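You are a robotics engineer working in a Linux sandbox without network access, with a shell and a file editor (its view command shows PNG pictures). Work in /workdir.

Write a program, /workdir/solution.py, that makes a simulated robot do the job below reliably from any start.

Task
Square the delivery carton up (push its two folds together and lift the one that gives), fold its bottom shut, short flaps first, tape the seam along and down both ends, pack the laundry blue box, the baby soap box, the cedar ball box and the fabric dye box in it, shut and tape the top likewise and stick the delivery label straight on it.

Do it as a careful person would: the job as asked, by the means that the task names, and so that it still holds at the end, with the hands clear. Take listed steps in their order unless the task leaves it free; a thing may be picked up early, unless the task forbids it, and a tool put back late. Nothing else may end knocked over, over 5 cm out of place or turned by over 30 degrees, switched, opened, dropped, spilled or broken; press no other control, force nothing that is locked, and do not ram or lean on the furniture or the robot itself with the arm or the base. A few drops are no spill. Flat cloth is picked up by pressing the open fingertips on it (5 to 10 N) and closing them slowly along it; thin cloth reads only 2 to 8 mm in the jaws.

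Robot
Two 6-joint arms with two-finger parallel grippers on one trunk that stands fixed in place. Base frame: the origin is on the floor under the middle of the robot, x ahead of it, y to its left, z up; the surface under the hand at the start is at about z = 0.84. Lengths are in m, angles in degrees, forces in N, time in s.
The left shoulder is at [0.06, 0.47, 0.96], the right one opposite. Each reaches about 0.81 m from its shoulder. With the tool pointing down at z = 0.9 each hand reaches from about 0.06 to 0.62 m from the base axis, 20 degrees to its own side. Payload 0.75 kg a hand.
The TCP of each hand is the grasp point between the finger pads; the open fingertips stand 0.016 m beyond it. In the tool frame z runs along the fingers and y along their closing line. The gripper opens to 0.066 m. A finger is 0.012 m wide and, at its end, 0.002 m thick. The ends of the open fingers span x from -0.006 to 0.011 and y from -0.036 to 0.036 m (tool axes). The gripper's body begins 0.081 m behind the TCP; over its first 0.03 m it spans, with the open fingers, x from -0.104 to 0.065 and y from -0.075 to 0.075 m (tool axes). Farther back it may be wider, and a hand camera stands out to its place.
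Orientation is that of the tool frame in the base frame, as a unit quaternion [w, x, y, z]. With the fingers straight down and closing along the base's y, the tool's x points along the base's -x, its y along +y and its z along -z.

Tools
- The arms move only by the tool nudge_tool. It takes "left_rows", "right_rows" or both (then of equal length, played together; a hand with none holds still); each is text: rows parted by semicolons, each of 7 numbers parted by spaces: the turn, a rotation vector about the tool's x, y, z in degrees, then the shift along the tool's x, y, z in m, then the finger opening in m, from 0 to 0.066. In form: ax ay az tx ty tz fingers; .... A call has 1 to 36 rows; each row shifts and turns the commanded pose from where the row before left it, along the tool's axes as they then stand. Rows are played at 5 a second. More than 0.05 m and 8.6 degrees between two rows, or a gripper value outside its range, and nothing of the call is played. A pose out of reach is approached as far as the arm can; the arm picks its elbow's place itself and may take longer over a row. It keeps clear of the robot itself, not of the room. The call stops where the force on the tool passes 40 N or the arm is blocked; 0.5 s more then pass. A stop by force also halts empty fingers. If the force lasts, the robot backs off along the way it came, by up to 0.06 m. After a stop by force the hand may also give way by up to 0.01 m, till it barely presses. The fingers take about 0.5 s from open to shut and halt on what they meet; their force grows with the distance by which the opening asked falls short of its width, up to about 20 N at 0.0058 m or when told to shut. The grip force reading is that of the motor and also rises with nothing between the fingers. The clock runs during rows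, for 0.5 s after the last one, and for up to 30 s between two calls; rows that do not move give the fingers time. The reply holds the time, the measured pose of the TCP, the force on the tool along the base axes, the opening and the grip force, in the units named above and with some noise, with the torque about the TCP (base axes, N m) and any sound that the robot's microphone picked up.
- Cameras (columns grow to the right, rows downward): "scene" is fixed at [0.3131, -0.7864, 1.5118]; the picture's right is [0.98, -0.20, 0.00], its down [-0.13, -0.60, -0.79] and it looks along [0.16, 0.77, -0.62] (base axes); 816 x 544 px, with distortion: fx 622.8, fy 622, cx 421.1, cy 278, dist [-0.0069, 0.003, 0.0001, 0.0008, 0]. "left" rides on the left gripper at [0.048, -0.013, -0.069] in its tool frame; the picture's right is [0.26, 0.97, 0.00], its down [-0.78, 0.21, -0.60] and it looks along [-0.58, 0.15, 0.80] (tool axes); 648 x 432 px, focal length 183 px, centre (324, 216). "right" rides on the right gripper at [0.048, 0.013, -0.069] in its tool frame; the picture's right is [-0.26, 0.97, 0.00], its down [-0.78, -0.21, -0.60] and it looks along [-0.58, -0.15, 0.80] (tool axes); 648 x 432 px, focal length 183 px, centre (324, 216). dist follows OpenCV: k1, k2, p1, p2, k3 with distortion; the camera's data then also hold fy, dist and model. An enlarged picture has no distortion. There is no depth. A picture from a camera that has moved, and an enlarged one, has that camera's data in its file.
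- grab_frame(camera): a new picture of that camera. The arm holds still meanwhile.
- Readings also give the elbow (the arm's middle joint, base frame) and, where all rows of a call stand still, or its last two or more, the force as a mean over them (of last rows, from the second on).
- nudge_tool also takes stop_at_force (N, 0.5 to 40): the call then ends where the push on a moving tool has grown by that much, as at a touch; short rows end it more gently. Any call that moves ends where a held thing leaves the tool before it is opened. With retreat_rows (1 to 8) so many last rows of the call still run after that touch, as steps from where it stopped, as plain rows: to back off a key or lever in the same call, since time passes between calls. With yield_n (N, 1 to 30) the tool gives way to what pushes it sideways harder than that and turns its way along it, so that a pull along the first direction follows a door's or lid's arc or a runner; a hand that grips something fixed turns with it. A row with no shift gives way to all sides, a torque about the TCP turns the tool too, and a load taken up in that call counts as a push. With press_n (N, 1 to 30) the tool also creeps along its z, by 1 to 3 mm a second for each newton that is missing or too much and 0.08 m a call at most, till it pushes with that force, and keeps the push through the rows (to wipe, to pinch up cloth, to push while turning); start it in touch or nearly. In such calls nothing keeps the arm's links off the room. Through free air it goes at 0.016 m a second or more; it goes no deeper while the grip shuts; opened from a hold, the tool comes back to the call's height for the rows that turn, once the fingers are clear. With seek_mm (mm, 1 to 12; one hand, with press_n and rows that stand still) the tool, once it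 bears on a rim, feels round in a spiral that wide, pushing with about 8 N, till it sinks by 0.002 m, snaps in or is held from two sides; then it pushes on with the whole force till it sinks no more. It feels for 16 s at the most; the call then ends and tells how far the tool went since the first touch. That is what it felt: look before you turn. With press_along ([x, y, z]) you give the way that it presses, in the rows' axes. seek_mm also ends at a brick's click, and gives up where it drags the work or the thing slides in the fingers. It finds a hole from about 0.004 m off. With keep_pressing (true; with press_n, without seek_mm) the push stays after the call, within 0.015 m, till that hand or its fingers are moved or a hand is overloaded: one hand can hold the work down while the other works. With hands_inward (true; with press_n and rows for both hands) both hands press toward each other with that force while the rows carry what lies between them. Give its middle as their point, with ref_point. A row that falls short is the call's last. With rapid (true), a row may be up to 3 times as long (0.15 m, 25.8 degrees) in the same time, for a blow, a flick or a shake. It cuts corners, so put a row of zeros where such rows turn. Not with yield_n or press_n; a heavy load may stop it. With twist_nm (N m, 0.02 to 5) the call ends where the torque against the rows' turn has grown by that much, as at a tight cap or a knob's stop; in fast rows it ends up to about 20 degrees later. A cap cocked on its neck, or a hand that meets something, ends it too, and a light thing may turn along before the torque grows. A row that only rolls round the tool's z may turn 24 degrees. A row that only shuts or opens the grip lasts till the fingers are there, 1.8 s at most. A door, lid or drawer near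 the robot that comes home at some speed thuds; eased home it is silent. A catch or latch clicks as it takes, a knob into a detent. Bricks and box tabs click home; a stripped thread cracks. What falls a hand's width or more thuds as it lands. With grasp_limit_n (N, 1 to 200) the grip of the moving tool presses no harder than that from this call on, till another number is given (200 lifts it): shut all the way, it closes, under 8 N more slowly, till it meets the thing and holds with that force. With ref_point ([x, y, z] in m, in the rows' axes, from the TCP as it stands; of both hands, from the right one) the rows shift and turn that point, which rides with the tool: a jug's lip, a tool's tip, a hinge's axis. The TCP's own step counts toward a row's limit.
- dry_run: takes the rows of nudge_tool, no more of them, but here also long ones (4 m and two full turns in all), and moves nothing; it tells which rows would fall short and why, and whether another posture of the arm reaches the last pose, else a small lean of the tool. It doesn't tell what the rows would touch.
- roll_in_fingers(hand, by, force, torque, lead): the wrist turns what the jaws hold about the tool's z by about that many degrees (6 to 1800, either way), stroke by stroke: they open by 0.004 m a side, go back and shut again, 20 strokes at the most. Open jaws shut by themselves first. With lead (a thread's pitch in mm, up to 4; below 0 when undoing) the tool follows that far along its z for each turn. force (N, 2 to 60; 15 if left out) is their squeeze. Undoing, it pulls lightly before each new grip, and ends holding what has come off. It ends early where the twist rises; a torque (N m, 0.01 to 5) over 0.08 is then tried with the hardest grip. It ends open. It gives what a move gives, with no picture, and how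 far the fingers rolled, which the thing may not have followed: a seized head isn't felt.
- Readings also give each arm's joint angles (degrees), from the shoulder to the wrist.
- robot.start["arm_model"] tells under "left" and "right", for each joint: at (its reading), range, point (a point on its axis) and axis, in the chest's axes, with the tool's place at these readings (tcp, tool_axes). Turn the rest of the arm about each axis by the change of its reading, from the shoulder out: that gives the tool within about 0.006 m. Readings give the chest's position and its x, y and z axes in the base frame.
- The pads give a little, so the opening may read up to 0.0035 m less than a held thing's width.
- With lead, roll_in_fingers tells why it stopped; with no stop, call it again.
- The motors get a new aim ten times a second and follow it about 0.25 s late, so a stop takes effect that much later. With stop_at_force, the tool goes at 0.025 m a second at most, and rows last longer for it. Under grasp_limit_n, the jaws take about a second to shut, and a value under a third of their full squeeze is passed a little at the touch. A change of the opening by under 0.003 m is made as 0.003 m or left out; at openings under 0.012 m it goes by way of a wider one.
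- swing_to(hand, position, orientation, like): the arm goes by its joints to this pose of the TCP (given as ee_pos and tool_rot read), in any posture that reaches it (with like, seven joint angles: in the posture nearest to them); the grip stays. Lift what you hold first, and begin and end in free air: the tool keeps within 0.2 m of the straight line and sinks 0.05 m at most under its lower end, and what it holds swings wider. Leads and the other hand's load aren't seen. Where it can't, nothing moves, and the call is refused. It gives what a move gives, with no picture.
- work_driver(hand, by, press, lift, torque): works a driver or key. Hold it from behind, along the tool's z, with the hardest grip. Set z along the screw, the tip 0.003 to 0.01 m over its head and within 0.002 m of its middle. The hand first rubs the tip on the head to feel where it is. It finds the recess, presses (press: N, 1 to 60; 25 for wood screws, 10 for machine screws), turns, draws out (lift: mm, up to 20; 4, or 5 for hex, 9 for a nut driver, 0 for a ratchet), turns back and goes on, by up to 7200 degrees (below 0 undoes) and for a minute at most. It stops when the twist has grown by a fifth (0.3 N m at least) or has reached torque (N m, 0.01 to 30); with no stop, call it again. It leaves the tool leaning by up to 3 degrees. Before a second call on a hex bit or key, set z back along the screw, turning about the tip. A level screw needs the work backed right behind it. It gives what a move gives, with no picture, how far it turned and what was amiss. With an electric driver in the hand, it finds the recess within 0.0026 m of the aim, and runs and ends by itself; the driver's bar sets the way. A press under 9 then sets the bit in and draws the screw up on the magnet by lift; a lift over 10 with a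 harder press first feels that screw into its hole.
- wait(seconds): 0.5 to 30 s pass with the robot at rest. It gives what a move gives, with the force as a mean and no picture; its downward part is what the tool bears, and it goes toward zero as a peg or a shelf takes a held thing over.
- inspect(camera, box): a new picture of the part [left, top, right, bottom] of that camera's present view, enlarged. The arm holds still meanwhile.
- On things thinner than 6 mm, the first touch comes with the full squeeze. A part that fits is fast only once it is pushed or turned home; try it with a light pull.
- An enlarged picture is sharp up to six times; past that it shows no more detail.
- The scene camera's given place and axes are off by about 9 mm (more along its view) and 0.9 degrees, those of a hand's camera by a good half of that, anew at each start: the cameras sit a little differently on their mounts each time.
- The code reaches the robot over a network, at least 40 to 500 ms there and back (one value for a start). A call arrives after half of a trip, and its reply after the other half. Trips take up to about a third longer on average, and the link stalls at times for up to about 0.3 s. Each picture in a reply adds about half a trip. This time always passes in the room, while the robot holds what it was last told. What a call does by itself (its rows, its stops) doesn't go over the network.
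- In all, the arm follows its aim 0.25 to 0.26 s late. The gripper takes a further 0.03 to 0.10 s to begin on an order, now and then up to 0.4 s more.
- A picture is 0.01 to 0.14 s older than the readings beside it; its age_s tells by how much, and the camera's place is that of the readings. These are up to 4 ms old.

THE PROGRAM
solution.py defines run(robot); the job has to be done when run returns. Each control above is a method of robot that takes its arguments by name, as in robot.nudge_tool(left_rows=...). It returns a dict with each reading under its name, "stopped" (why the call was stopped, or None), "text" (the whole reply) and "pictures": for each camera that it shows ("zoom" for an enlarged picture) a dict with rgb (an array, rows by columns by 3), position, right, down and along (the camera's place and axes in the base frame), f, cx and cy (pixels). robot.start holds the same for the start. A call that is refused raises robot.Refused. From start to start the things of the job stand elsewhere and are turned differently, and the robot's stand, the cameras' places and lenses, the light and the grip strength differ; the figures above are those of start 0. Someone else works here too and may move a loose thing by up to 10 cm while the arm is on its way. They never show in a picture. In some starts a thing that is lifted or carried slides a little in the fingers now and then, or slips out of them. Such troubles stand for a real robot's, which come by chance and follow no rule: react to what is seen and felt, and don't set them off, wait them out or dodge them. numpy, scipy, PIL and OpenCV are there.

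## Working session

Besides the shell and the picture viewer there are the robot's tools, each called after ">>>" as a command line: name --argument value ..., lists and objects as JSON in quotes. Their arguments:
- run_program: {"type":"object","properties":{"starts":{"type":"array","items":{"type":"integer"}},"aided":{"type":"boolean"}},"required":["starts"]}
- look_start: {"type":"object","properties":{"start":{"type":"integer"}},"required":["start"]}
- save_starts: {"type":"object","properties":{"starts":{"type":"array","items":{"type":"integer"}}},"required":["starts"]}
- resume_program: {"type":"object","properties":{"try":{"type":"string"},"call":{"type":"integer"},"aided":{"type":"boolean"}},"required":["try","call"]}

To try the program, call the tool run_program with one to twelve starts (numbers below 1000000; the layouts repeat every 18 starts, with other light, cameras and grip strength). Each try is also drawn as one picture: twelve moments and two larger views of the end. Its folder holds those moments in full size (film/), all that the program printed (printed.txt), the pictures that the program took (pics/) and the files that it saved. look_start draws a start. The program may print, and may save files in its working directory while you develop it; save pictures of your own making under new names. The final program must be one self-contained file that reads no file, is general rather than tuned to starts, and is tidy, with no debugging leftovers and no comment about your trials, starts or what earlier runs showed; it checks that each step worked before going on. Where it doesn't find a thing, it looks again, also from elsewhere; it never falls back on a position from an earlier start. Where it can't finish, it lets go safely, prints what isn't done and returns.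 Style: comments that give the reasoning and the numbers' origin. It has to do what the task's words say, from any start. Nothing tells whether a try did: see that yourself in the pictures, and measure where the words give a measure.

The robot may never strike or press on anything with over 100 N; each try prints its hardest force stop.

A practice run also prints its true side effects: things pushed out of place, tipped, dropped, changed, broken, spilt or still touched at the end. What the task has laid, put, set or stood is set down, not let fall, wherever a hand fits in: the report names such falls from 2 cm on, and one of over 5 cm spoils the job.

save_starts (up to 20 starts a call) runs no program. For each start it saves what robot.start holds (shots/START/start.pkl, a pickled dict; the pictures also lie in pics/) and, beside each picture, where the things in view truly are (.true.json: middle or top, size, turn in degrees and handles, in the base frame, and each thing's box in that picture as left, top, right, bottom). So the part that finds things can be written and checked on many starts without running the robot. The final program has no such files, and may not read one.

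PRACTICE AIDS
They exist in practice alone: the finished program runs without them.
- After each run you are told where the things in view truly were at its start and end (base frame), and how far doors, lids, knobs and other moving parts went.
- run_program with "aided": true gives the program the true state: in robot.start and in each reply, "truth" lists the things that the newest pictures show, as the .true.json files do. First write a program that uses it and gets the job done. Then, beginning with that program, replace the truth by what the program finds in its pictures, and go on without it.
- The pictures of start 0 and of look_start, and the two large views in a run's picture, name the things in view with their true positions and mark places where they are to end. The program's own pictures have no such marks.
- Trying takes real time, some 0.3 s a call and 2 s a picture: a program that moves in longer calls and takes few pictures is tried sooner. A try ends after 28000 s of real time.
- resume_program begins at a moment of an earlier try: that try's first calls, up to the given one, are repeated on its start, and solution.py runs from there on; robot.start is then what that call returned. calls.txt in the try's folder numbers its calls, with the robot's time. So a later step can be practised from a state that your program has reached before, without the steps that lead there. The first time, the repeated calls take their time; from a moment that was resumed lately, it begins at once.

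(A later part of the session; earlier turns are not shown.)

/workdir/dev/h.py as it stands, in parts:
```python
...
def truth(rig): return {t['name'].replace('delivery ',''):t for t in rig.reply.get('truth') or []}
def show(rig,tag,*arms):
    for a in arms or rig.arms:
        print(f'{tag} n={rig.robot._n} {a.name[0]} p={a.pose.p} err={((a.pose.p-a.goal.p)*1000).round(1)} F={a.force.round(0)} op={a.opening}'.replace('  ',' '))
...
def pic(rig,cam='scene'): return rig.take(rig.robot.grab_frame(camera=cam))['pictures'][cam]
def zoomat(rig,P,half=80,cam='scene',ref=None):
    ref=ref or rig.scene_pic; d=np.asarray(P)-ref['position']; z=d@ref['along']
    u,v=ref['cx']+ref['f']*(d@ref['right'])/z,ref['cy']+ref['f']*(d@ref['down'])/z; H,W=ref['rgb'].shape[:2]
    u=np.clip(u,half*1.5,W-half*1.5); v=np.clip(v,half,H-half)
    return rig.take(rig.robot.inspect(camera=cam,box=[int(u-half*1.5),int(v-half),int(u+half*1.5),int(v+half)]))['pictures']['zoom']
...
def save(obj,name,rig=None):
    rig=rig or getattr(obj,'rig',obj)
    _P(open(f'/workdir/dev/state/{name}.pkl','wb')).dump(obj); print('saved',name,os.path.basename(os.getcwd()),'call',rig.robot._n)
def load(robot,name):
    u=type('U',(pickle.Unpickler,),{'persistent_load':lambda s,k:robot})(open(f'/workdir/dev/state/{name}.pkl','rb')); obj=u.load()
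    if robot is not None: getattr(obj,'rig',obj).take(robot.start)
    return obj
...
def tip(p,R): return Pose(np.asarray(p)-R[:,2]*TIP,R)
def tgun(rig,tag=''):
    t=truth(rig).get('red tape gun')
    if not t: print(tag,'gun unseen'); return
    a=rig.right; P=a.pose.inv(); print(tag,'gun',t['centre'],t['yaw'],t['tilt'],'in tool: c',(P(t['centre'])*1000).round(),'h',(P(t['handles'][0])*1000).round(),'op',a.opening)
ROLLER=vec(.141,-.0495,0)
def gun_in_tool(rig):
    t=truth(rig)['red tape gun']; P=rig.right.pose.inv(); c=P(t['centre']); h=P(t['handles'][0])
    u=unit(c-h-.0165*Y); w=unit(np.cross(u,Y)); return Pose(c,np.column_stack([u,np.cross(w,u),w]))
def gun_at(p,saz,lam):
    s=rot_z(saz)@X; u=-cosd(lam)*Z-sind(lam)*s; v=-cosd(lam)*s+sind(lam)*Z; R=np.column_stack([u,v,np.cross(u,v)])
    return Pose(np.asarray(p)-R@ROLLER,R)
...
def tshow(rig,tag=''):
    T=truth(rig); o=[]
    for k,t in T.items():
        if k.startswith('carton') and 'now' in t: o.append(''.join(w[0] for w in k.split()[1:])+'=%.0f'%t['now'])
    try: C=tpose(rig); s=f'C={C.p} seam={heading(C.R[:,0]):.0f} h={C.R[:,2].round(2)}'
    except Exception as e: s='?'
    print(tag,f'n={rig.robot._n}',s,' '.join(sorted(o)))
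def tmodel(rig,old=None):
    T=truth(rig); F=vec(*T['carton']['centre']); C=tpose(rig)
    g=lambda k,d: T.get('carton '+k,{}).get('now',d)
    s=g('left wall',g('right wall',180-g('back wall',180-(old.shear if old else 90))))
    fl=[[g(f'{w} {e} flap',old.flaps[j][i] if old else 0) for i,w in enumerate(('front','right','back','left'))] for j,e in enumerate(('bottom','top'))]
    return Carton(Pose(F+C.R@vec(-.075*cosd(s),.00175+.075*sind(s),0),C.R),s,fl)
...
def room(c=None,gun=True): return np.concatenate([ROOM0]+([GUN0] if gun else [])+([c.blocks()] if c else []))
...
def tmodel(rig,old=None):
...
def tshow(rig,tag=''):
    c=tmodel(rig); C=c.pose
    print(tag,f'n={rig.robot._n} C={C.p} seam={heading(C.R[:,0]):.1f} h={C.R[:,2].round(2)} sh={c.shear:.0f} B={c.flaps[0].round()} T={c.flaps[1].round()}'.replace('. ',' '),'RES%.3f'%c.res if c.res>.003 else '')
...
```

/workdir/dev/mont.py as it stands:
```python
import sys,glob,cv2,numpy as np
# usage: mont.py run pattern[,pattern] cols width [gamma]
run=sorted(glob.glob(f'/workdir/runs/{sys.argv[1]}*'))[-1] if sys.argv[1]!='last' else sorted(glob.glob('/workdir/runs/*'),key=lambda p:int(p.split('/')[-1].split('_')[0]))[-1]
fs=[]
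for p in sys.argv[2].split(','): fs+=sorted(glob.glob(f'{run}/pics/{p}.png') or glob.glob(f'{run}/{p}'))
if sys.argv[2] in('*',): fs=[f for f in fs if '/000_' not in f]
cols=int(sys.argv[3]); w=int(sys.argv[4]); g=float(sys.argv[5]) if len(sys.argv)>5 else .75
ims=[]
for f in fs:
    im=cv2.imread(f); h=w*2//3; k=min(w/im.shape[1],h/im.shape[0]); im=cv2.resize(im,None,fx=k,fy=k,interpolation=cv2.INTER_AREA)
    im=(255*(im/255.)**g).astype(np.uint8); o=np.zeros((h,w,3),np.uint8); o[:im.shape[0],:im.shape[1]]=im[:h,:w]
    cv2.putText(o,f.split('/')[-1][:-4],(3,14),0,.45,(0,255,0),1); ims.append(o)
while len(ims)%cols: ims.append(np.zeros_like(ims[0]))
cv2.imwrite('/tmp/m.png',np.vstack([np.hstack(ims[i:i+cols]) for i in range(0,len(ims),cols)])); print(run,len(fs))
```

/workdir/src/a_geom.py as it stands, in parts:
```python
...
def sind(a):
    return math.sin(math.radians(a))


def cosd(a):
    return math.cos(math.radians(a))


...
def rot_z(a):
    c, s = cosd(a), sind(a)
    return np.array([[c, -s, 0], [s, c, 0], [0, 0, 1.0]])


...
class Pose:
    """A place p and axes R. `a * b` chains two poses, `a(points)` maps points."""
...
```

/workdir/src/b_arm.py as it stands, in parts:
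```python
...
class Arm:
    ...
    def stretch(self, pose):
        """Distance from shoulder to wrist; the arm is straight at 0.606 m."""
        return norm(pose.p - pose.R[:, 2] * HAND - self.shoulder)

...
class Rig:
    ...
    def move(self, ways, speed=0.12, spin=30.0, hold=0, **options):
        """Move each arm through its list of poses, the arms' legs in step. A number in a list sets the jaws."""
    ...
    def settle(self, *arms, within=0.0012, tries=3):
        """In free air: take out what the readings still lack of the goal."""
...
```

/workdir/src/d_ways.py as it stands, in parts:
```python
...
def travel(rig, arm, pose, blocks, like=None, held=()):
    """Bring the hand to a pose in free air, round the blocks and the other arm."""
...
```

```bash
cd /workdir; cat > solution.py <<'E'
import sys; sys.path.insert(0,'/workdir/dev')
from h import *
def run(robot):
    g=load(robot,'longs'); L,R=g.arms
    c=tmodel(g); C=c.pose.p; lid=C[2]+LID
    RL=aim(-75,30)
    g.move({L:[tip(vec(C[0]-.02,C[1]+.015,lid-.016),RL),tip(vec(C[0]-.04,C[1]-.012,lid-.022),RL)],R:[R.goal,R.goal+.015*-Y]},speed=.04); tshow(g,'slid'); show(g,'')
    g.move({R:R.goal+.06*Z-.03*Y},speed=.05); tshow(g,'right off'); show(g,'',L); pic(g,'left')
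    G=Pose((.463,-.471,.88),rot_z(4))
    p=G((-.052,-.0165,-.004)); RR=aim(4,90)
    travel(g,R,Pose(p+.08*Z,RR),room(c),like=vec(0,0,90,0,90,0)); g.settle(R)
    g.move({R:Pose(p,RR)},speed=.06); g.settle(R)
    g.move({R:0.0},hold=2)
    p=p+vec(-.14,0,0)
    g.move({R:Pose(p,RR)},speed=.06); tgun(g,'slid')
    g.move({R:0.05},hold=1)
    p=p+rot_z(4)@vec(-.02,0,0)
    g.move({R:[Pose(p,RR),Pose(p-.038*Z,RR)]},speed=.05); g.settle(R)
    g.move({R:0.0},hold=3); tgun(g,'shut')
    R.load=(.35,vec(-.09,0,-.04))
    g.move({R:Pose(p+.12*Z,RR)},speed=.06)
    g.move({R:Pose((.33,-.42,1.14),aim(20,90))},speed=.15)
    for roll in (45,90,135,180):
        g.move({R:Pose((.42,-.28,1.26),aim(60,np.interp(roll,[0,90,180],[90,40,0]),roll))},speed=.15)
    g.move({R:Pose((.48,-.13,1.30),aim(90,0,170))},speed=.15); tgun(g,'hang'); print(R.q)
    pic(g); tshow(g); save(g,'gun1')
E
python3 dev/dry.py
```

```text
dry ok
```

>>> resume_program --try "042_start0" --call 131 --aided true

```text
start 0: the program ran to its end; ended at 276 s after 23 calls; force stops 0; side effects: pc carton back bottom is still touched; pc carton front bottom is still touched; pc gun is still touched; picture: runs/043_start0/film.png
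truly, at the start (base frame, m): laundry blue box middle [0.439, 0.193, 0.869], turned -89.0 degrees; delivery carton inside top [0.4, -0.115, 0.918], turned -90.0 degrees; baby soap box middle [0.442, 0.083, 0.868], turned -89.0 degrees; cedar ball box middle [0.354, 0.191, 0.87], turned -89.0 degrees; fabric dye box middle [0.357, 0.081, 0.867], turned -89.0 degrees; delivery label middle [0.566, 0.141, 0.926], turned -89.0 degrees; delivery carton left bottom flap middle [0.36, -0.08, 0.848], turned to 0.0 degrees (shut 90.0, open 0.0); goods board middle [0.486, 0.139, 0.845], turned -89.0 degrees; delivery carton front bottom flap middle [0.356, -0.115, 0.842], turned to 0.0 degrees (shut 90.0, open 0.0); delivery carton left wall middle [0.445, -0.08, 0.848], turned to 2.0 degrees (shut 90.0, open 0.0); delivery carton back bottom flap middle [0.356, -0.265, 0.851], turned to 0.0 degrees (shut 90.0, open 0.0); label feeder middle [0.592, 0.142, 0.888], turned -89.0 degrees; delivery carton right bottom flap middle [0.36, -0.3, 0.844], turned to -0.0 degrees (shut 90.0, open 0.0); delivery carton back wall middle [0.445, -0.265, 0.851], turned to 178.0 degrees (shut 90.0, open 0.0); delivery carton left top flap middle [0.53, -0.08, 0.848], turned to 0.0 degrees (shut 90.0, open 0.0); delivery carton front top flap middle [0.534, -0.115, 0.842], turned to 0.0 degrees (shut 90.0, open 0.0)
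truly, at the end (base frame, m): delivery carton middle [0.415, -0.026, 0.966], turned -180.0 degrees; delivery carton inside top [0.415, -0.103, 1.01], turned -180.0 degrees; delivery label middle [0.566, 0.141, 0.926], turned -89.0 degrees; delivery carton front bottom flap middle [0.415, -0.065, 1.016], turned to 90.6 degrees (shut 90.0, open 0.0); delivery carton right bottom flap middle [0.338, -0.105, 1.009], turned to 96.0 degrees (shut 90.0, open 0.0); delivery carton back bottom flap middle [0.409, -0.142, 1.016], turned to 90.5 degrees (shut 90.0, open 0.0); red tape gun middle [0.511, -0.155, 1.222], turned 49.0 degrees; delivery carton right wall middle [0.3, -0.104, 0.966], turned to 87.5 degrees (shut 90.0, open 0.0); delivery carton left bottom flap middle [0.487, -0.101, 1.005], turned to 102.1 degrees (shut 90.0, open 0.0); delivery carton back wall middle [0.409, -0.18, 0.965], turned to 92.5 degrees (shut 90.0, open 0.0); delivery carton left wall middle [0.524, -0.102, 0.966], turned to 87.5 degrees (shut 90.0, open 0.0); delivery carton right top flap middle [0.3, -0.103, 0.881], turned to -0.0 degrees (shut 90.0, open 0.0); delivery carton back top flap middle [0.409, -0.172, 0.877], turned to 10.3 degrees (shut 90.0, open 0.0); delivery carton left top flap middle [0.523, -0.102, 0.881], turned to 1.0 degrees (shut 90.0, open 0.0); goods board middle [0.486, 0.139, 0.845], turned -89.0 degrees; label feeder middle [0.592, 0.142, 0.888], turned -89.0 degrees
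truly, parts that move: delivery carton left bottom flap turns from 90 (shut) to 0 (open) degrees: 0 at the start, 0 to 102.3 on the way, 102.1 at the end; delivery carton front bottom flap turns from 90 (shut) to 0 (open) degrees: 0 at the start, 0 to 90.6 on the way, 90.6 at the end; delivery carton left wall turns from 90 (shut) to 0 (open) degrees: 2 at the start, 2 to 87.5 on the way, 87.5 at the end; delivery carton back bottom flap turns from 90 (shut) to 0 (open) degrees: 0 at the start, -0.9 to 90.6 on the way, 90.5 at the end; delivery carton right bottom flap turns from 90 (shut) to 0 (open) degrees: -0 at the start, -0 to 172 on the way, 96 at the end; delivery carton back wall turns from 90 (shut) to 0 (open) degrees: 178 at the start, 92.5 to 178 on the way, 92.5 at the end; delivery carton left top flap turns from 90 (shut) to 0 (open) degrees: 0 at the start, 0 to 1.1 on the way, 1 at the end; delivery carton front top flap turns from 90 (shut) to 0 (open) degrees: 0 at the start, -5.6 to 0.7 on the way, -5.2 at the end
slid n=2 C=[ 0.413 -0.1    0.966] seam=0.2 h=[ 0  0 -1.] sh=87 B=[ 91 101  91 102.] T=[-6 -0  9  1.] 
 n=2 l p=[ 0.382 -0.084 1.034] err=[12.2 3.9 29.8] F=[-1. 12. 11.] op=0.0646
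 n=2 r p=[ 0.412 -0.146 1.037] err=[-0.1 1.6 13.3] F=[11. 7. 9.] op=0.0657
right off n=3 C=[ 0.413 -0.101  0.966] seam=0.3 h=[ 0  0 -1.] sh=87 B=[ 91 100  91 102.] T=[-6 -0  9  1.] 
 n=3 l p=[ 0.382 -0.084 1.035] err=[12.2 3.3 30.1] F=[-0. 12. 11.] op=0.0646
slid gun [0.326, -0.472, 0.88] 4.0 0 in tool: c [-52.  17.  -5.] h [41. -1. -5.] op 0.0218
shut gun [0.326, -0.471, 0.88] 4.0 0 in tool: c [-74.  17. -41.] h [ 20.  -1. -42.] op 0.014
hang gun [0.511, -0.155, 1.222] 49.0 99 in tool: c [-78.  20. -26.] h [ 13.   3. -45.] op 0.0139
[18.67 17.97 58.57 85.21 71.69 94.95]
 n=24 C=[ 0.412 -0.103  0.966] seam=0.4 h=[-0    0.01 -1  ] sh=88 B=[ 91  96  90 102.] T=[-5 -0 10  1.] 
saved gun1 043_start0 call 24
```

```bash
cd /workdir; python3 dev/mont.py last '*' 2 700 1; tail -1 runs/043_start0/calls.txt
```

```text
/workdir/runs/043_start0 3
154 275.7 s grab_frame
```

View /tmp/m.png

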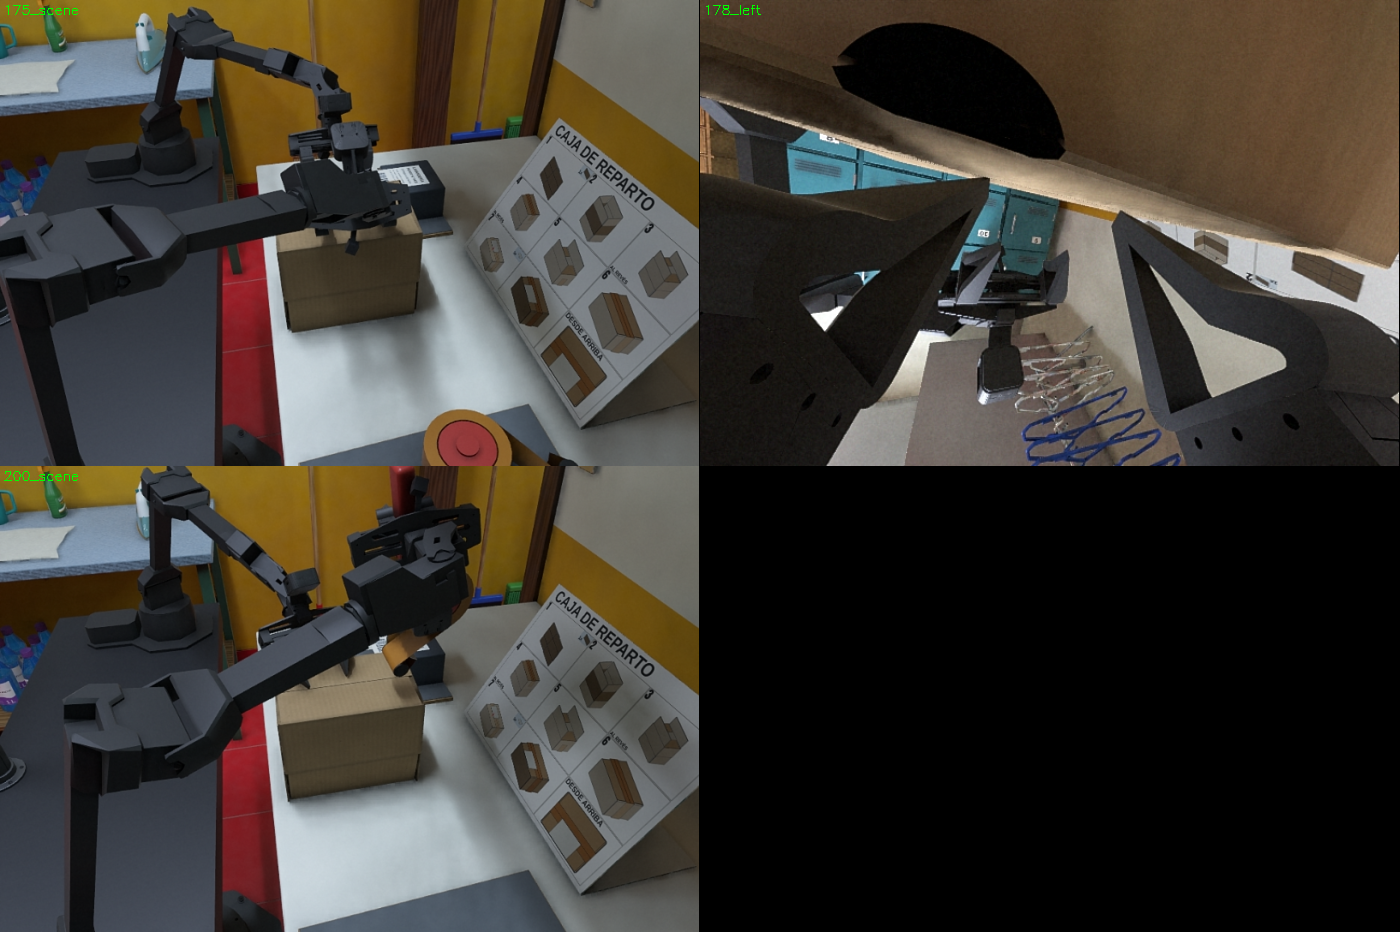

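```bash
cd /workdir; cat > solution.py <<'E'
import sys; sys.path.insert(0,'/workdir/dev')
from h import *
def run(robot):
    g=load(robot,'gun1'); L,R=g.arms
    c=tmodel(g); C=c.pose.p; lid=C[2]+LID; r=.0125
    G=gun_in_tool(g); T=lambda x,z,lam:gun_at(vec(C[0]+x,C[1],lid+z),180,lam)*G.inv()
    def look(tag):
        tshow(g,tag); ro=(R.pose*gun_in_tool(g))(ROLLER)-vec(*tmodel(g).pose.p[:2],lid)
        print('   roller',(ro*1000).round(),'F',R.force,'err',((R.pose.p-R.goal.p)*1000).round(),[l for l in g.reply['text'].split('\n') if not l.startswith(('left','right','chest','t:','truth'))][:3],[k for k in truth(g) if 'tape' in k and 'gun' not in k])
    g.move({R:[T(END+r+.02,.04,10),T(END+r+.02,-.05,10)]},speed=.08); look('before')
    g.move({R:T(END+r-.008,-.05,10)},speed=.03,hold=2); look('wall'); 
    g.move({R:T(END+r-.008,-.01,10)},speed=.03); look('up'); zoomat(g,vec(C[0]+END,C[1],lid),50)
    g.move({R:[T(END+(r-.008)*cosd(a),(r-.008)*sind(a),10) for a in (0,45,90)]},speed=.03); look('corner')
    g.move({R:T(END-.03,r-.012,15)},speed=.03); look('top'); zoomat(g,vec(C[0]+END,C[1],lid),50)
    g.move({R:T(END-.065,r-.012,20)},speed=.03); look('top2'); zoomat(g,vec(C[0]+END,C[1],lid),50); pic(g,'left'); save(g,'tape1')
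E
python3 dev/dry.py
```

```text
DRY FAIL Trouble('the right hand cannot reach [ 0.532 -0.081  1.283]') [('solution.py', 10), ('b_arm.py', 226), ('b_arm.py', 191)]
[array([-56.,  27.,  82., -54.,  21.,  62.]), array([18., 19., 57., 85., 72., 95.])]
```

>>> resume_program --try "043_start0" --call 154 --aided true

```text
start 0: the program crashed; ended at 276 s after 0 calls; force stops 0; side effects: pc carton back bottom is still touched; pc carton front bottom is still touched; pc gun is still touched; picture: runs/044_start0/film.png
truly, at the start (base frame, m): laundry blue box middle [0.439, 0.193, 0.869], turned -89.0 degrees; delivery carton inside top [0.4, -0.115, 0.918], turned -90.0 degrees; baby soap box middle [0.442, 0.083, 0.868], turned -89.0 degrees; cedar ball box middle [0.354, 0.191, 0.87], turned -89.0 degrees; fabric dye box middle [0.357, 0.081, 0.867], turned -89.0 degrees; delivery label middle [0.566, 0.141, 0.926], turned -89.0 degrees; delivery carton left bottom flap middle [0.36, -0.08, 0.848], turned to 0.0 degrees (shut 90.0, open 0.0); goods board middle [0.486, 0.139, 0.845], turned -89.0 degrees; delivery carton front bottom flap middle [0.356, -0.115, 0.842], turned to 0.0 degrees (shut 90.0, open 0.0); delivery carton left wall middle [0.445, -0.08, 0.848], turned to 2.0 degrees (shut 90.0, open 0.0); delivery carton back bottom flap middle [0.356, -0.265, 0.851], turned to 0.0 degrees (shut 90.0, open 0.0); label feeder middle [0.592, 0.142, 0.888], turned -89.0 degrees; delivery carton right bottom flap middle [0.36, -0.3, 0.844], turned to -0.0 degrees (shut 90.0, open 0.0); delivery carton back wall middle [0.445, -0.265, 0.851], turned to 178.0 degrees (shut 90.0, open 0.0); delivery carton left top flap middle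 [0.53, -0.08, 0.848], turned to 0.0 degrees (shut 90.0, open 0.0); delivery carton front top flap middle [0.534, -0.115, 0.842], turned to 0.0 degrees (shut 90.0, open 0.0)
truly, at the end (base frame, m): delivery carton middle [0.415, -0.026, 0.966], turned -180.0 degrees; delivery carton inside top [0.415, -0.103, 1.01], turned -180.0 degrees; delivery label middle [0.566, 0.141, 0.926], turned -89.0 degrees; delivery carton front bottom flap middle [0.415, -0.065, 1.016], turned to 90.6 degrees (shut 90.0, open 0.0); delivery carton right bottom flap middle [0.338, -0.105, 1.009], turned to 96.0 degrees (shut 90.0, open 0.0); delivery carton back bottom flap middle [0.409, -0.142, 1.016], turned to 90.5 degrees (shut 90.0, open 0.0); red tape gun middle [0.511, -0.155, 1.222], turned 49.0 degrees; delivery carton right wall middle [0.3, -0.104, 0.966], turned to 87.5 degrees (shut 90.0, open 0.0); delivery carton left bottom flap middle [0.487, -0.101, 1.005], turned to 102.1 degrees (shut 90.0, open 0.0); delivery carton back wall middle [0.409, -0.18, 0.965], turned to 92.5 degrees (shut 90.0, open 0.0); delivery carton left wall middle [0.524, -0.102, 0.966], turned to 87.5 degrees (shut 90.0, open 0.0); delivery carton right top flap middle [0.3, -0.103, 0.881], turned to -0.0 degrees (shut 90.0, open 0.0); delivery carton back top flap middle [0.409, -0.172, 0.877], turned to 10.3 degrees (shut 90.0, open 0.0); delivery carton left top flap middle [0.523, -0.102, 0.881], turned to 1.0 degrees (shut 90.0, open 0.0); goods board middle [0.486, 0.139, 0.845], turned -89.0 degrees; label feeder middle [0.592, 0.142, 0.888], turned -89.0 degrees
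truly, parts that move: delivery carton left bottom flap turns from 90 (shut) to 0 (open) degrees: 0 at the start, 0 to 102.1 on the way, 102.1 at the end; delivery carton front bottom flap turns from 90 (shut) to 0 (open) degrees: 0 at the start, 0 to 90.6 on the way, 90.6 at the end; delivery carton left wall turns from 90 (shut) to 0 (open) degrees: 2 at the start, 2 to 87.5 on the way, 87.5 at the end; delivery carton back bottom flap turns from 90 (shut) to 0 (open) degrees: 0 at the start, 0 to 90.6 on the way, 90.5 at the end; delivery carton right bottom flap turns from 90 (shut) to 0 (open) degrees: -0 at the start, -0 to 101.2 on the way, 96 at the end; delivery carton back wall turns from 90 (shut) to 0 (open) degrees: 178 at the start, 92.5 to 178 on the way, 92.5 at the end; delivery carton left top flap turns from 90 (shut) to 0 (open) degrees: 0 at the start, 0 to 1.1 on the way, 1 at the end; delivery carton front top flap turns from 90 (shut) to 0 (open) degrees: 0 at the start, 0 to 0 on the way, 0 at the end
Traceback (most recent call last):
  File "solution.py", line 10, in run
    g.move({R:[T(END+r+.02,.04,10),T(END+r+.02,-.05,10)]},speed=.08); look('before')
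    ~~~~~~^^^^^^^^^^^^^^^^^^^^^^^^^^^^^^^^^^^^^^^^^^^^^^^^^^^^^^^^^^
  File "/workdir/src/b_arm.py", line 226, in move
    steps = [{arm: self.rows(arm, [paths[arm][min(k, len(paths[arm]) - 1)]]) for arm in ways}
                   ~~~~~~~~~^^^^^^^^^^^^^^^^^^^^^^^^^^^^^^^^^^^^^^^^^^^^^^^^
  File "/workdir/src/b_arm.py", line 191, in rows
    raise Trouble(f'the {arm.name} hand cannot reach {pose.p.round(3)}')
a_geom.Trouble: the right hand cannot reach [ 0.531 -0.081  1.28 ]
```

```bash
cd /workdir; python3 dev/mont.py last '*' 3 600 1; tail -1 runs/044_start0/calls.txt
```

```text
/workdir/runs/044_start0 1
154 275.7 s grab_frame
```

View /tmp/m.png

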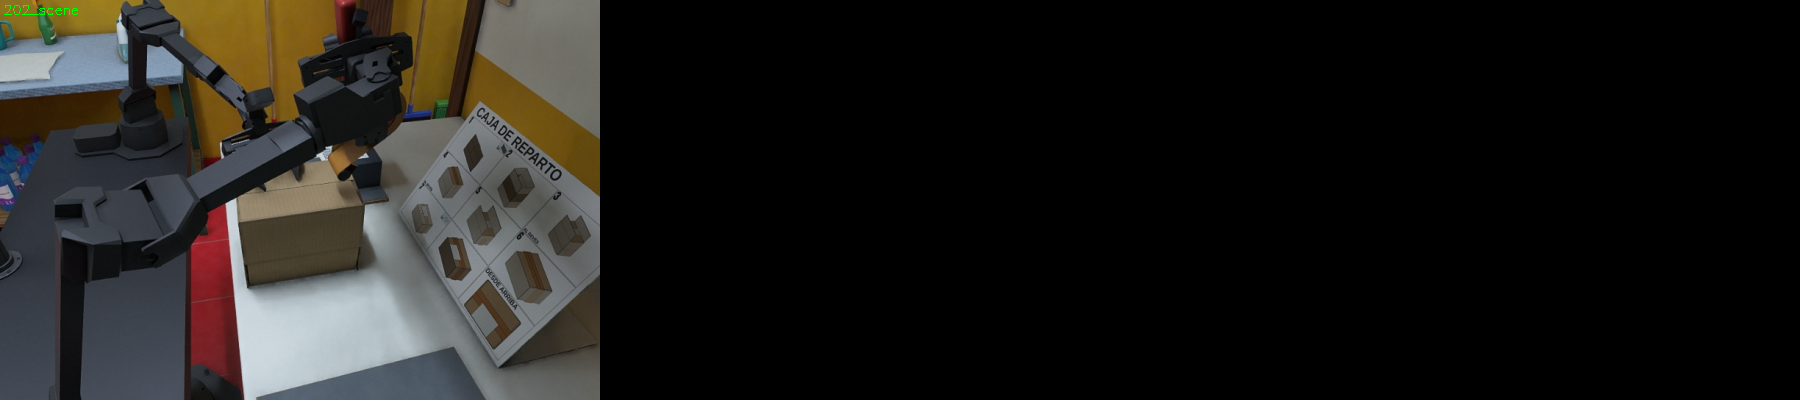

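```bash
cd /workdir; cat > /tmp/t.py <<'E'
import sys; sys.path.insert(0,'/workdir/dev')
from h import *
g=load(None,'gun1'); L,R=g.arms
c=tmodel(g); C=c.pose.p; lid=C[2]+LID; r=.0125
G=gun_in_tool(g); T=lambda x,z,lam:gun_at(vec(C[0]+x,C[1],lid+z),180,lam)*G.inv()
print(G.p,G.R, (R.pose*G)(ROLLER))
for lam in (0,10,15,20):
  print(lam,[round(R.stretch(T(x,z,lam)),3) for x,z in((END+r+.01,.02),(END+r+.01,-.05),(END+r-.008,-.05),(END,.005))], T(END,0,lam).R[:,2])
E
python3 /tmp/t.py
```

```text
[-0.078  0.02  -0.026] [[-0.978  0.01  -0.209]
 [ 0.01   1.     0.   ]
 [ 0.209 -0.002 -0.978]] [ 0.486 -0.126  1.078]
0 [0.651, 0.619, 0.604, 0.626] [-0.002  0.978 -0.209]
10 [0.617, 0.582, 0.568, 0.592] [ 0.034  0.978 -0.207]
15 [0.599, 0.564, 0.549, 0.574] [ 0.052  0.978 -0.203]
20 [0.581, 0.544, 0.53, 0.555] [ 0.07   0.978 -0.197]
```

```bash
cd /workdir; sed -i 's/T(END+r+.02,.04,10),T(END+r+.02,-.05,10)/T(END+r+.012,.03,22),T(END+r+.015,-.02,15),T(END+r+.015,-.05,12)/; s/-.05,10)/-.05,12)/; s/-.01,10)/-.01,12)/; s/sind(a),10)/sind(a),14)/' solution.py; python3 dev/dry.py
```

```text
dry ok
```

>>> resume_program --try "043_start0" --call 154 --aided true

```text
start 0: the program ran to its end; ended at 289 s after 10 calls; force stops 0; side effects: pc carton back bottom is still touched; pc carton front bottom is still touched; pc gun is still touched; picture: runs/045_start0/film.png
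truly, at the start (base frame, m): laundry blue box middle [0.439, 0.193, 0.869], turned -89.0 degrees; delivery carton inside top [0.4, -0.115, 0.918], turned -90.0 degrees; baby soap box middle [0.442, 0.083, 0.868], turned -89.0 degrees; cedar ball box middle [0.354, 0.191, 0.87], turned -89.0 degrees; fabric dye box middle [0.357, 0.081, 0.867], turned -89.0 degrees; delivery label middle [0.566, 0.141, 0.926], turned -89.0 degrees; delivery carton left bottom flap middle [0.36, -0.08, 0.848], turned to 0.0 degrees (shut 90.0, open 0.0); goods board middle [0.486, 0.139, 0.845], turned -89.0 degrees; delivery carton front bottom flap middle [0.356, -0.115, 0.842], turned to 0.0 degrees (shut 90.0, open 0.0); delivery carton left wall middle [0.445, -0.08, 0.848], turned to 2.0 degrees (shut 90.0, open 0.0); delivery carton back bottom flap middle [0.356, -0.265, 0.851], turned to 0.0 degrees (shut 90.0, open 0.0); label feeder middle [0.592, 0.142, 0.888], turned -89.0 degrees; delivery carton right bottom flap middle [0.36, -0.3, 0.844], turned to -0.0 degrees (shut 90.0, open 0.0); delivery carton back wall middle [0.445, -0.265, 0.851], turned to 178.0 degrees (shut 90.0, open 0.0); delivery carton left top flap middle [0.53, -0.08, 0.848], turned to 0.0 degrees (shut 90.0, open 0.0); delivery carton front top flap middle [0.534, -0.115, 0.842], turned to 0.0 degrees (shut 90.0, open 0.0)
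truly, at the end (base frame, m): delivery carton middle [0.413, -0.026, 0.966], turned -179.0 degrees; laundry blue box middle [0.439, 0.193, 0.869], turned -89.0 degrees; delivery carton inside top [0.414, -0.103, 1.01], turned -179.0 degrees; cedar ball box middle [0.354, 0.191, 0.87], turned -89.0 degrees; delivery label middle [0.566, 0.141, 0.926], turned -89.0 degrees; delivery carton front bottom flap middle [0.413, -0.065, 1.016], turned to 90.6 degrees (shut 90.0, open 0.0); delivery carton right bottom flap middle [0.337, -0.106, 1.009], turned to 95.2 degrees (shut 90.0, open 0.0); delivery carton back bottom flap middle [0.408, -0.142, 1.016], turned to 90.4 degrees (shut 90.0, open 0.0); red tape gun middle [0.458, -0.105, 1.18], turned -3.0 degrees; delivery carton right wall middle [0.299, -0.105, 0.966], turned to 87.5 degrees (shut 90.0, open 0.0); delivery carton left bottom flap middle [0.485, -0.101, 1.005], turned to 102.1 degrees (shut 90.0, open 0.0); delivery carton back wall middle [0.409, -0.18, 0.965], turned to 92.5 degrees (shut 90.0, open 0.0); delivery carton left wall middle [0.523, -0.101, 0.966], turned to 87.5 degrees (shut 90.0, open 0.0); delivery carton right top flap middle [0.299, -0.104, 0.881], turned to -0.0 degrees (shut 90.0, open 0.0); delivery carton back top flap middle [0.409, -0.172, 0.877], turned to 10.5 degrees (shut 90.0, open 0.0); delivery carton left top flap middle [0.522, -0.101, 0.881], turned to 1.0 degrees (shut 90.0, open 0.0)
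truly, parts that move: delivery carton left bottom flap turns from 90 (shut) to 0 (open) degrees: 0 at the start, 0 to 102.1 on the way, 102.1 at the end; delivery carton front bottom flap turns from 90 (shut) to 0 (open) degrees: 0 at the start, 0 to 90.6 on the way, 90.6 at the end; delivery carton left wall turns from 90 (shut) to 0 (open) degrees: 2 at the start, 2 to 87.5 on the way, 87.5 at the end; delivery carton back bottom flap turns from 90 (shut) to 0 (open) degrees: 0 at the start, 0 to 90.5 on the way, 90.4 at the end; delivery carton right bottom flap turns from 90 (shut) to 0 (open) degrees: -0 at the start, -0 to 96 on the way, 95.2 at the end; delivery carton back wall turns from 90 (shut) to 0 (open) degrees: 178 at the start, 92.5 to 178 on the way, 92.5 at the end; delivery carton left top flap turns from 90 (shut) to 0 (open) degrees: 0 at the start, 0 to 1 on the way, 1 at the end; delivery carton front top flap turns from 90 (shut) to 0 (open) degrees: 0 at the start, 0 to 0 on the way, 0 at the end
before n=2 C=[ 0.412 -0.103  0.966] seam=0.4 h=[-0    0.01 -1  ] sh=88 B=[ 91  96  90 102.] T=[-5 -0 10  1.] 
   roller [135.  -2. -51.] F [3.9 2.3 2.9] err [-1. -1. -0.] [] []
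wall n=3 C=[ 0.412 -0.103  0.966] seam=0.4 h=[-0    0.01 -1  ] sh=88 B=[ 91  96  90 102.] T=[-5 -0 10  1.] 
   roller [130.  -6. -52.] F [27.77 10.74  2.7 ] err [ 4. -3. -2.] [] []
up n=4 C=[ 0.411 -0.103  0.966] seam=0.8 h=[ 0    0.01 -1  ] sh=88 B=[ 91  95  90 102.] T=[-5 -0 10  1.] 
   roller [129.  -3. -15.] F [-21.9 -10.9 -15.7] err [ 2. -2. -5.] [] []
corner n=6 C=[ 0.411 -0.103  0.966] seam=0.8 h=[ 0    0.01 -1  ] sh=88 B=[ 91  95  90 102.] T=[-5 -0 10  1.] 
   roller [127.  -3.   2.] F [25.3 10.3  5.7] err [ 1. -2. -4.] [] []
top n=7 C=[ 0.411 -0.103  0.966] seam=0.9 h=[ 0    0.01 -1  ] sh=88 B=[ 91  95  90 102.] T=[-5 -0 10  1.] 
   roller [94. -2. 12.] F [19.2  9.5  9.3] err [-5. -3. 11.] ['heard: rip'] []
top2 n=9 C=[ 0.411 -0.103  0.966] seam=0.9 h=[ 0    0.01 -1  ] sh=88 B=[ 91  95  90 102.] T=[-5 -0 10  1.] 
   roller [58. -2. 13.] F [15.   6.9  8.2] err [-4. -3.  9.] ['heard: rip'] []
saved tape1 045_start0 call 11
```

```bash
cd /workdir; python3 dev/mont.py last '*' 3 600 1; tail -1 runs/045_start0/calls.txt
```

```text
/workdir/runs/045_start0 5
164 288.9 s grab_frame
```

View /tmp/m.png

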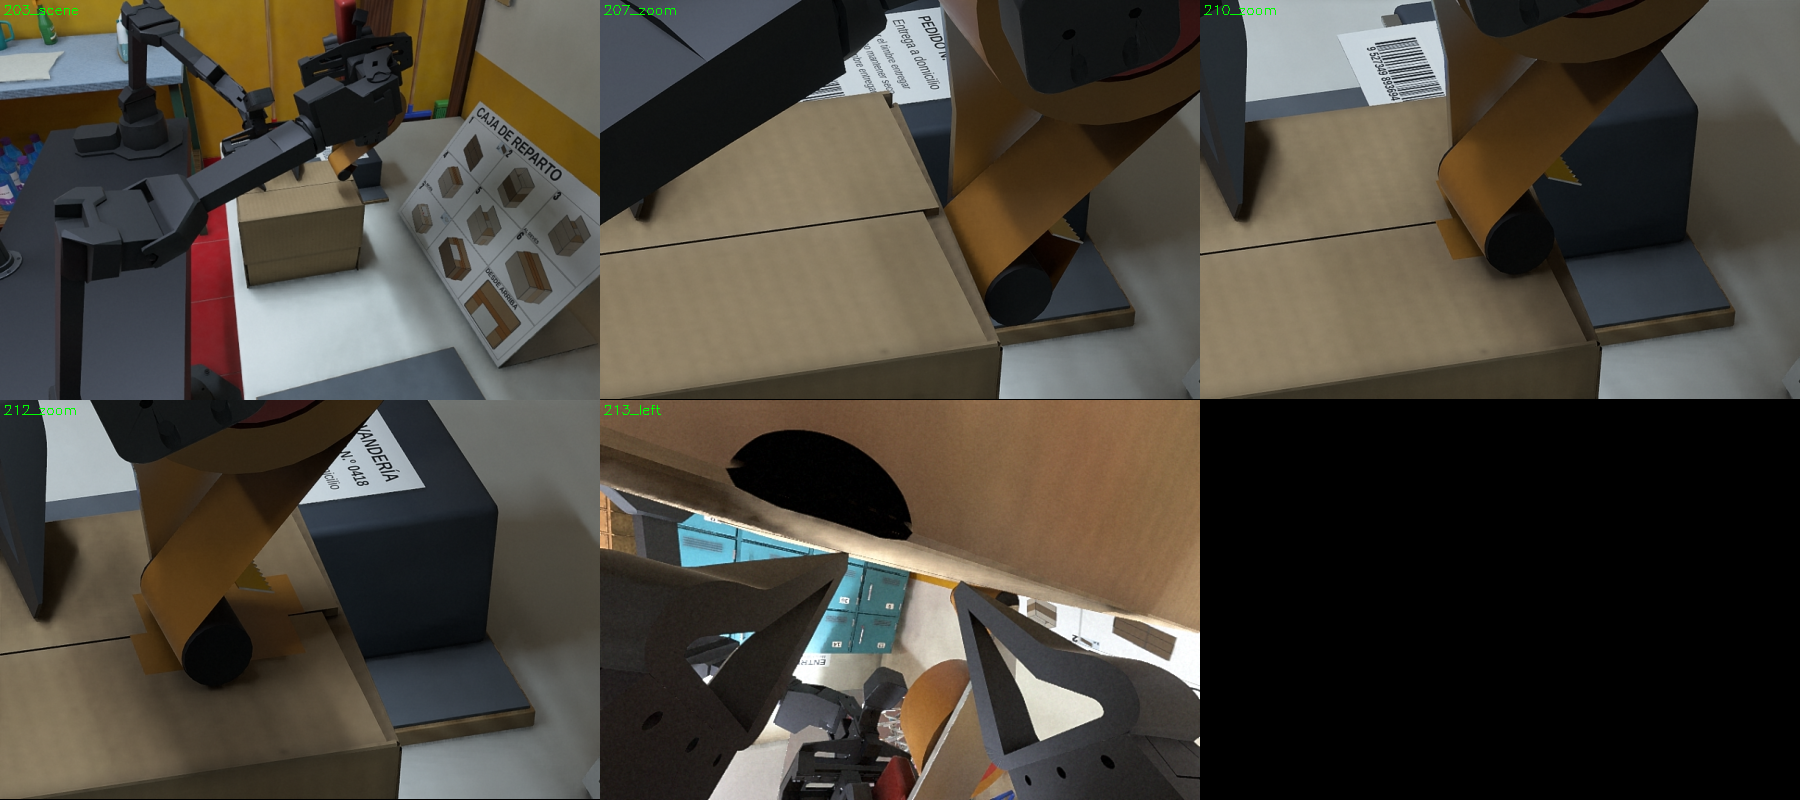

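```bash
cd /workdir
cat > solution.py <<'E'
import sys; sys.path.insert(0,'/workdir/dev')
from h import *
def run(robot):
    g=load(robot,'tape1'); L,R=g.arms
    c=tmodel(g); C=c.pose.p; lid=C[2]+LID; r=.0125
    G=gun_in_tool(load(None,'gun1')); T=lambda x,z,lam:gun_at(vec(C[0]+x,C[1],lid+z),180,lam)*G.inv()
    def look(tag):
        tshow(g,tag); ro=(R.pose*gun_in_tool(g))(ROLLER)-vec(*tmodel(g).pose.p[:2],lid) if 'red tape gun' in truth(g) else 0*X
        print('   roller',(ro*1000).round(),'err',((R.pose.p-R.goal.p)*1000).round(),[l for l in g.reply['text'].split('\n') if not l.startswith(('left','right','chest','t:','truth'))][:3])
    print([k for k in g.reply])
    g.move({L:[L.goal+.04*Z+.02*Y,L.goal+.07*Z+.10*Y]},speed=.05); look('left off'); zoomat(g,vec(C[0],C[1],lid),80)
    for x,lam in ((0,30),(-.06,40),(-END+.01,48)):
        g.move({R:T(x,r-.012,lam)},speed=.04); look(f'top {x}')
    zoomat(g,vec(C[0],C[1],lid),80); save(g,'tape2')
    g.move({R:[T(-END-(r-.010)*cosd(a),(r-.010)*sind(a),48) for a in (90,45,0)]},speed=.03); look('corner'); zoomat(g,vec(C[0]-END,C[1],lid),50)
    g.move({R:T(-END-r+.010,-.025,48)},speed=.03); look('down')
    g.move({R:T(-END-r+.010,-.055,48)},speed=.03); look('down'); zoomat(g,vec(C[0]-END,C[1],lid),50); save(g,'tape3')
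E
python3 dev/dry.py
```

```text
dry ok
```

>>> resume_program --try "045_start0" --call 164 --aided true

```text
start 0: the program ran to its end; ended at 306 s after 11 calls; force stops 0; side effects: pc gun is still touched; picture: runs/046_start0/film.png
truly, at the start (base frame, m): laundry blue box middle [0.439, 0.193, 0.869], turned -89.0 degrees; delivery carton inside top [0.4, -0.115, 0.918], turned -90.0 degrees; baby soap box middle [0.442, 0.083, 0.868], turned -89.0 degrees; cedar ball box middle [0.354, 0.191, 0.87], turned -89.0 degrees; fabric dye box middle [0.357, 0.081, 0.867], turned -89.0 degrees; delivery label middle [0.566, 0.141, 0.926], turned -89.0 degrees; delivery carton left bottom flap middle [0.36, -0.08, 0.848], turned to 0.0 degrees (shut 90.0, open 0.0); goods board middle [0.486, 0.139, 0.845], turned -89.0 degrees; delivery carton front bottom flap middle [0.356, -0.115, 0.842], turned to 0.0 degrees (shut 90.0, open 0.0); delivery carton left wall middle [0.445, -0.08, 0.848], turned to 2.0 degrees (shut 90.0, open 0.0); delivery carton back bottom flap middle [0.356, -0.265, 0.851], turned to 0.0 degrees (shut 90.0, open 0.0); label feeder middle [0.592, 0.142, 0.888], turned -89.0 degrees; delivery carton right bottom flap middle [0.36, -0.3, 0.844], turned to -0.0 degrees (shut 90.0, open 0.0); delivery carton back wall middle [0.445, -0.265, 0.851], turned to 178.0 degrees (shut 90.0, open 0.0); delivery carton left top flap middle [0.53, -0.08, 0.848], turned to 0.0 degrees (shut 90.0, open 0.0); delivery carton front top flap middle [0.534, -0.115, 0.842], turned to 0.0 degrees (shut 90.0, open 0.0)
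truly, at the end (base frame, m): delivery carton middle [0.414, -0.016, 0.966], turned -179.0 degrees; laundry blue box middle [0.439, 0.193, 0.869], turned -89.0 degrees; delivery carton inside top [0.415, -0.093, 1.011], turned -179.0 degrees; cedar ball box middle [0.354, 0.191, 0.87], turned -89.0 degrees; delivery label middle [0.566, 0.141, 0.926], turned -89.0 degrees; delivery carton front bottom flap middle [0.415, -0.054, 1.017], turned to 90.5 degrees (shut 90.0, open 0.0); red tape gun middle [0.216, -0.1, 1.089], turned -2.0 degrees; delivery carton right bottom flap middle [0.338, -0.096, 1.01], turned to 94.7 degrees (shut 90.0, open 0.0); delivery carton back bottom flap middle [0.41, -0.132, 1.017], turned to 90.4 degrees (shut 90.0, open 0.0); delivery carton right wall middle [0.3, -0.095, 0.966], turned to 87.5 degrees (shut 90.0, open 0.0); delivery carton left bottom flap middle [0.487, -0.091, 1.005], turned to 102.1 degrees (shut 90.0, open 0.0); delivery carton left wall middle [0.524, -0.092, 0.966], turned to 87.5 degrees (shut 90.0, open 0.0); delivery carton back wall middle [0.41, -0.17, 0.966], turned to 92.5 degrees (shut 90.0, open 0.0); delivery carton right top flap middle [0.3, -0.095, 0.882], turned to -0.0 degrees (shut 90.0, open 0.0); delivery carton left top flap middle [0.523, -0.092, 0.882], turned to 1.0 degrees (shut 90.0, open 0.0); delivery carton back top flap middle [0.41, -0.169, 0.878], turned to 1.3 degrees (shut 90.0, open 0.0)
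truly, parts that move: delivery carton left bottom flap turns from 90 (shut) to 0 (open) degrees: 0 at the start, 0 to 102.1 on the way, 102.1 at the end; delivery carton front bottom flap turns from 90 (shut) to 0 (open) degrees: 0 at the start, 0 to 90.6 on the way, 90.5 at the end; delivery carton left wall turns from 90 (shut) to 0 (open) degrees: 2 at the start, 2 to 87.5 on the way, 87.5 at the end; delivery carton back bottom flap turns from 90 (shut) to 0 (open) degrees: 0 at the start, 0 to 90.5 on the way, 90.4 at the end; delivery carton right bottom flap turns from 90 (shut) to 0 (open) degrees: -0 at the start, -0 to 96 on the way, 94.7 at the end; delivery carton back wall turns from 90 (shut) to 0 (open) degrees: 178 at the start, 92.5 to 178 on the way, 92.5 at the end; delivery carton left top flap turns from 90 (shut) to 0 (open) degrees: 0 at the start, 0 to 1 on the way, 1 at the end; delivery carton front top flap turns from 90 (shut) to 0 (open) degrees: 0 at the start, 0 to 0 on the way, 0 at the end
['stopped', 'text', 't', 'left_ee_pos', 'left_tool_rot', 'left_contact_force', 'left_torque', 'left_opening', 'left_grip_force', 'left_joint angles', 'left_elbow', 'right_ee_pos', 'right_tool_rot', 'right_contact_force', 'right_torque', 'right_opening', 'right_grip_force', 'right_joint angles', 'right_elbow', 'chest position', 'chest axes', 'taken', 'truth', 'pictures', 'arm_model']
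left off n=2 C=[ 0.411 -0.094  0.966] seam=0.9 h=[ 0  0 -1.] sh=88 B=[ 91  95  90 102.] T=[-5 -0  4  1.] 
   roller [55. -7. 13.] err [-7. -2. 11.] []
top 0 n=4 C=[ 0.411 -0.094  0.966] seam=0.9 h=[ 0  0 -1.] sh=88 B=[ 91  95  90 102.] T=[-5 -0  4  1.] 
   roller [ 9. -7. 14.] err [-4. -3.  8.] []
top -0.06 n=5 C=[ 0.411 -0.094  0.966] seam=0.9 h=[ 0  0 -1.] sh=88 B=[ 90  95  90 102.] T=[-5 -0  4  1.] 
   roller [-54.  -7.  14.] err [-3. -2.  6.] ['heard: snap, rip']
top -0.10350000000000001 n=6 C=[ 0.411 -0.094  0.966] seam=0.9 h=[ 0  0 -1.] sh=88 B=[ 90  95  90 102.] T=[-5 -0  4  1.] 
   roller [-97.  -5.  14.] err [-2. -2.  3.] ['heard: rip']
saved tape2 046_start0 call 7
corner n=8 C=[ 0.412 -0.093  0.966] seam=0.8 h=[-0 -0 -1.] sh=88 B=[ 90  95  90 102.] T=[-5 -0  1  1.] 
   roller [-128.   -8.   -1.] err [-3. -1.  1.] []
down n=10 C=[ 0.412 -0.093  0.966] seam=0.8 h=[-0 -0 -1.] sh=88 B=[ 90  95  90 102.] T=[-5 -0  1  1.] 
   roller [-129.  -11.  -32.] err [-2.  0. -4.] []
down n=11 C=[ 0.412 -0.093  0.966] seam=0.8 h=[-0 -0 -1.] sh=88 B=[ 90  95  90 102.] T=[-5 -0  1  1.] 
   roller [-129.  -10.  -62.] err [-3.  1. -5.] []
saved tape3 046_start0 call 12
```

```bash
cd /workdir; python3 dev/mont.py last '*zoom*' 2 800 1; tail -1 runs/046_start0/calls.txt
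```

```text
/workdir/runs/046_start0 4
175 305.6 s inspect
```

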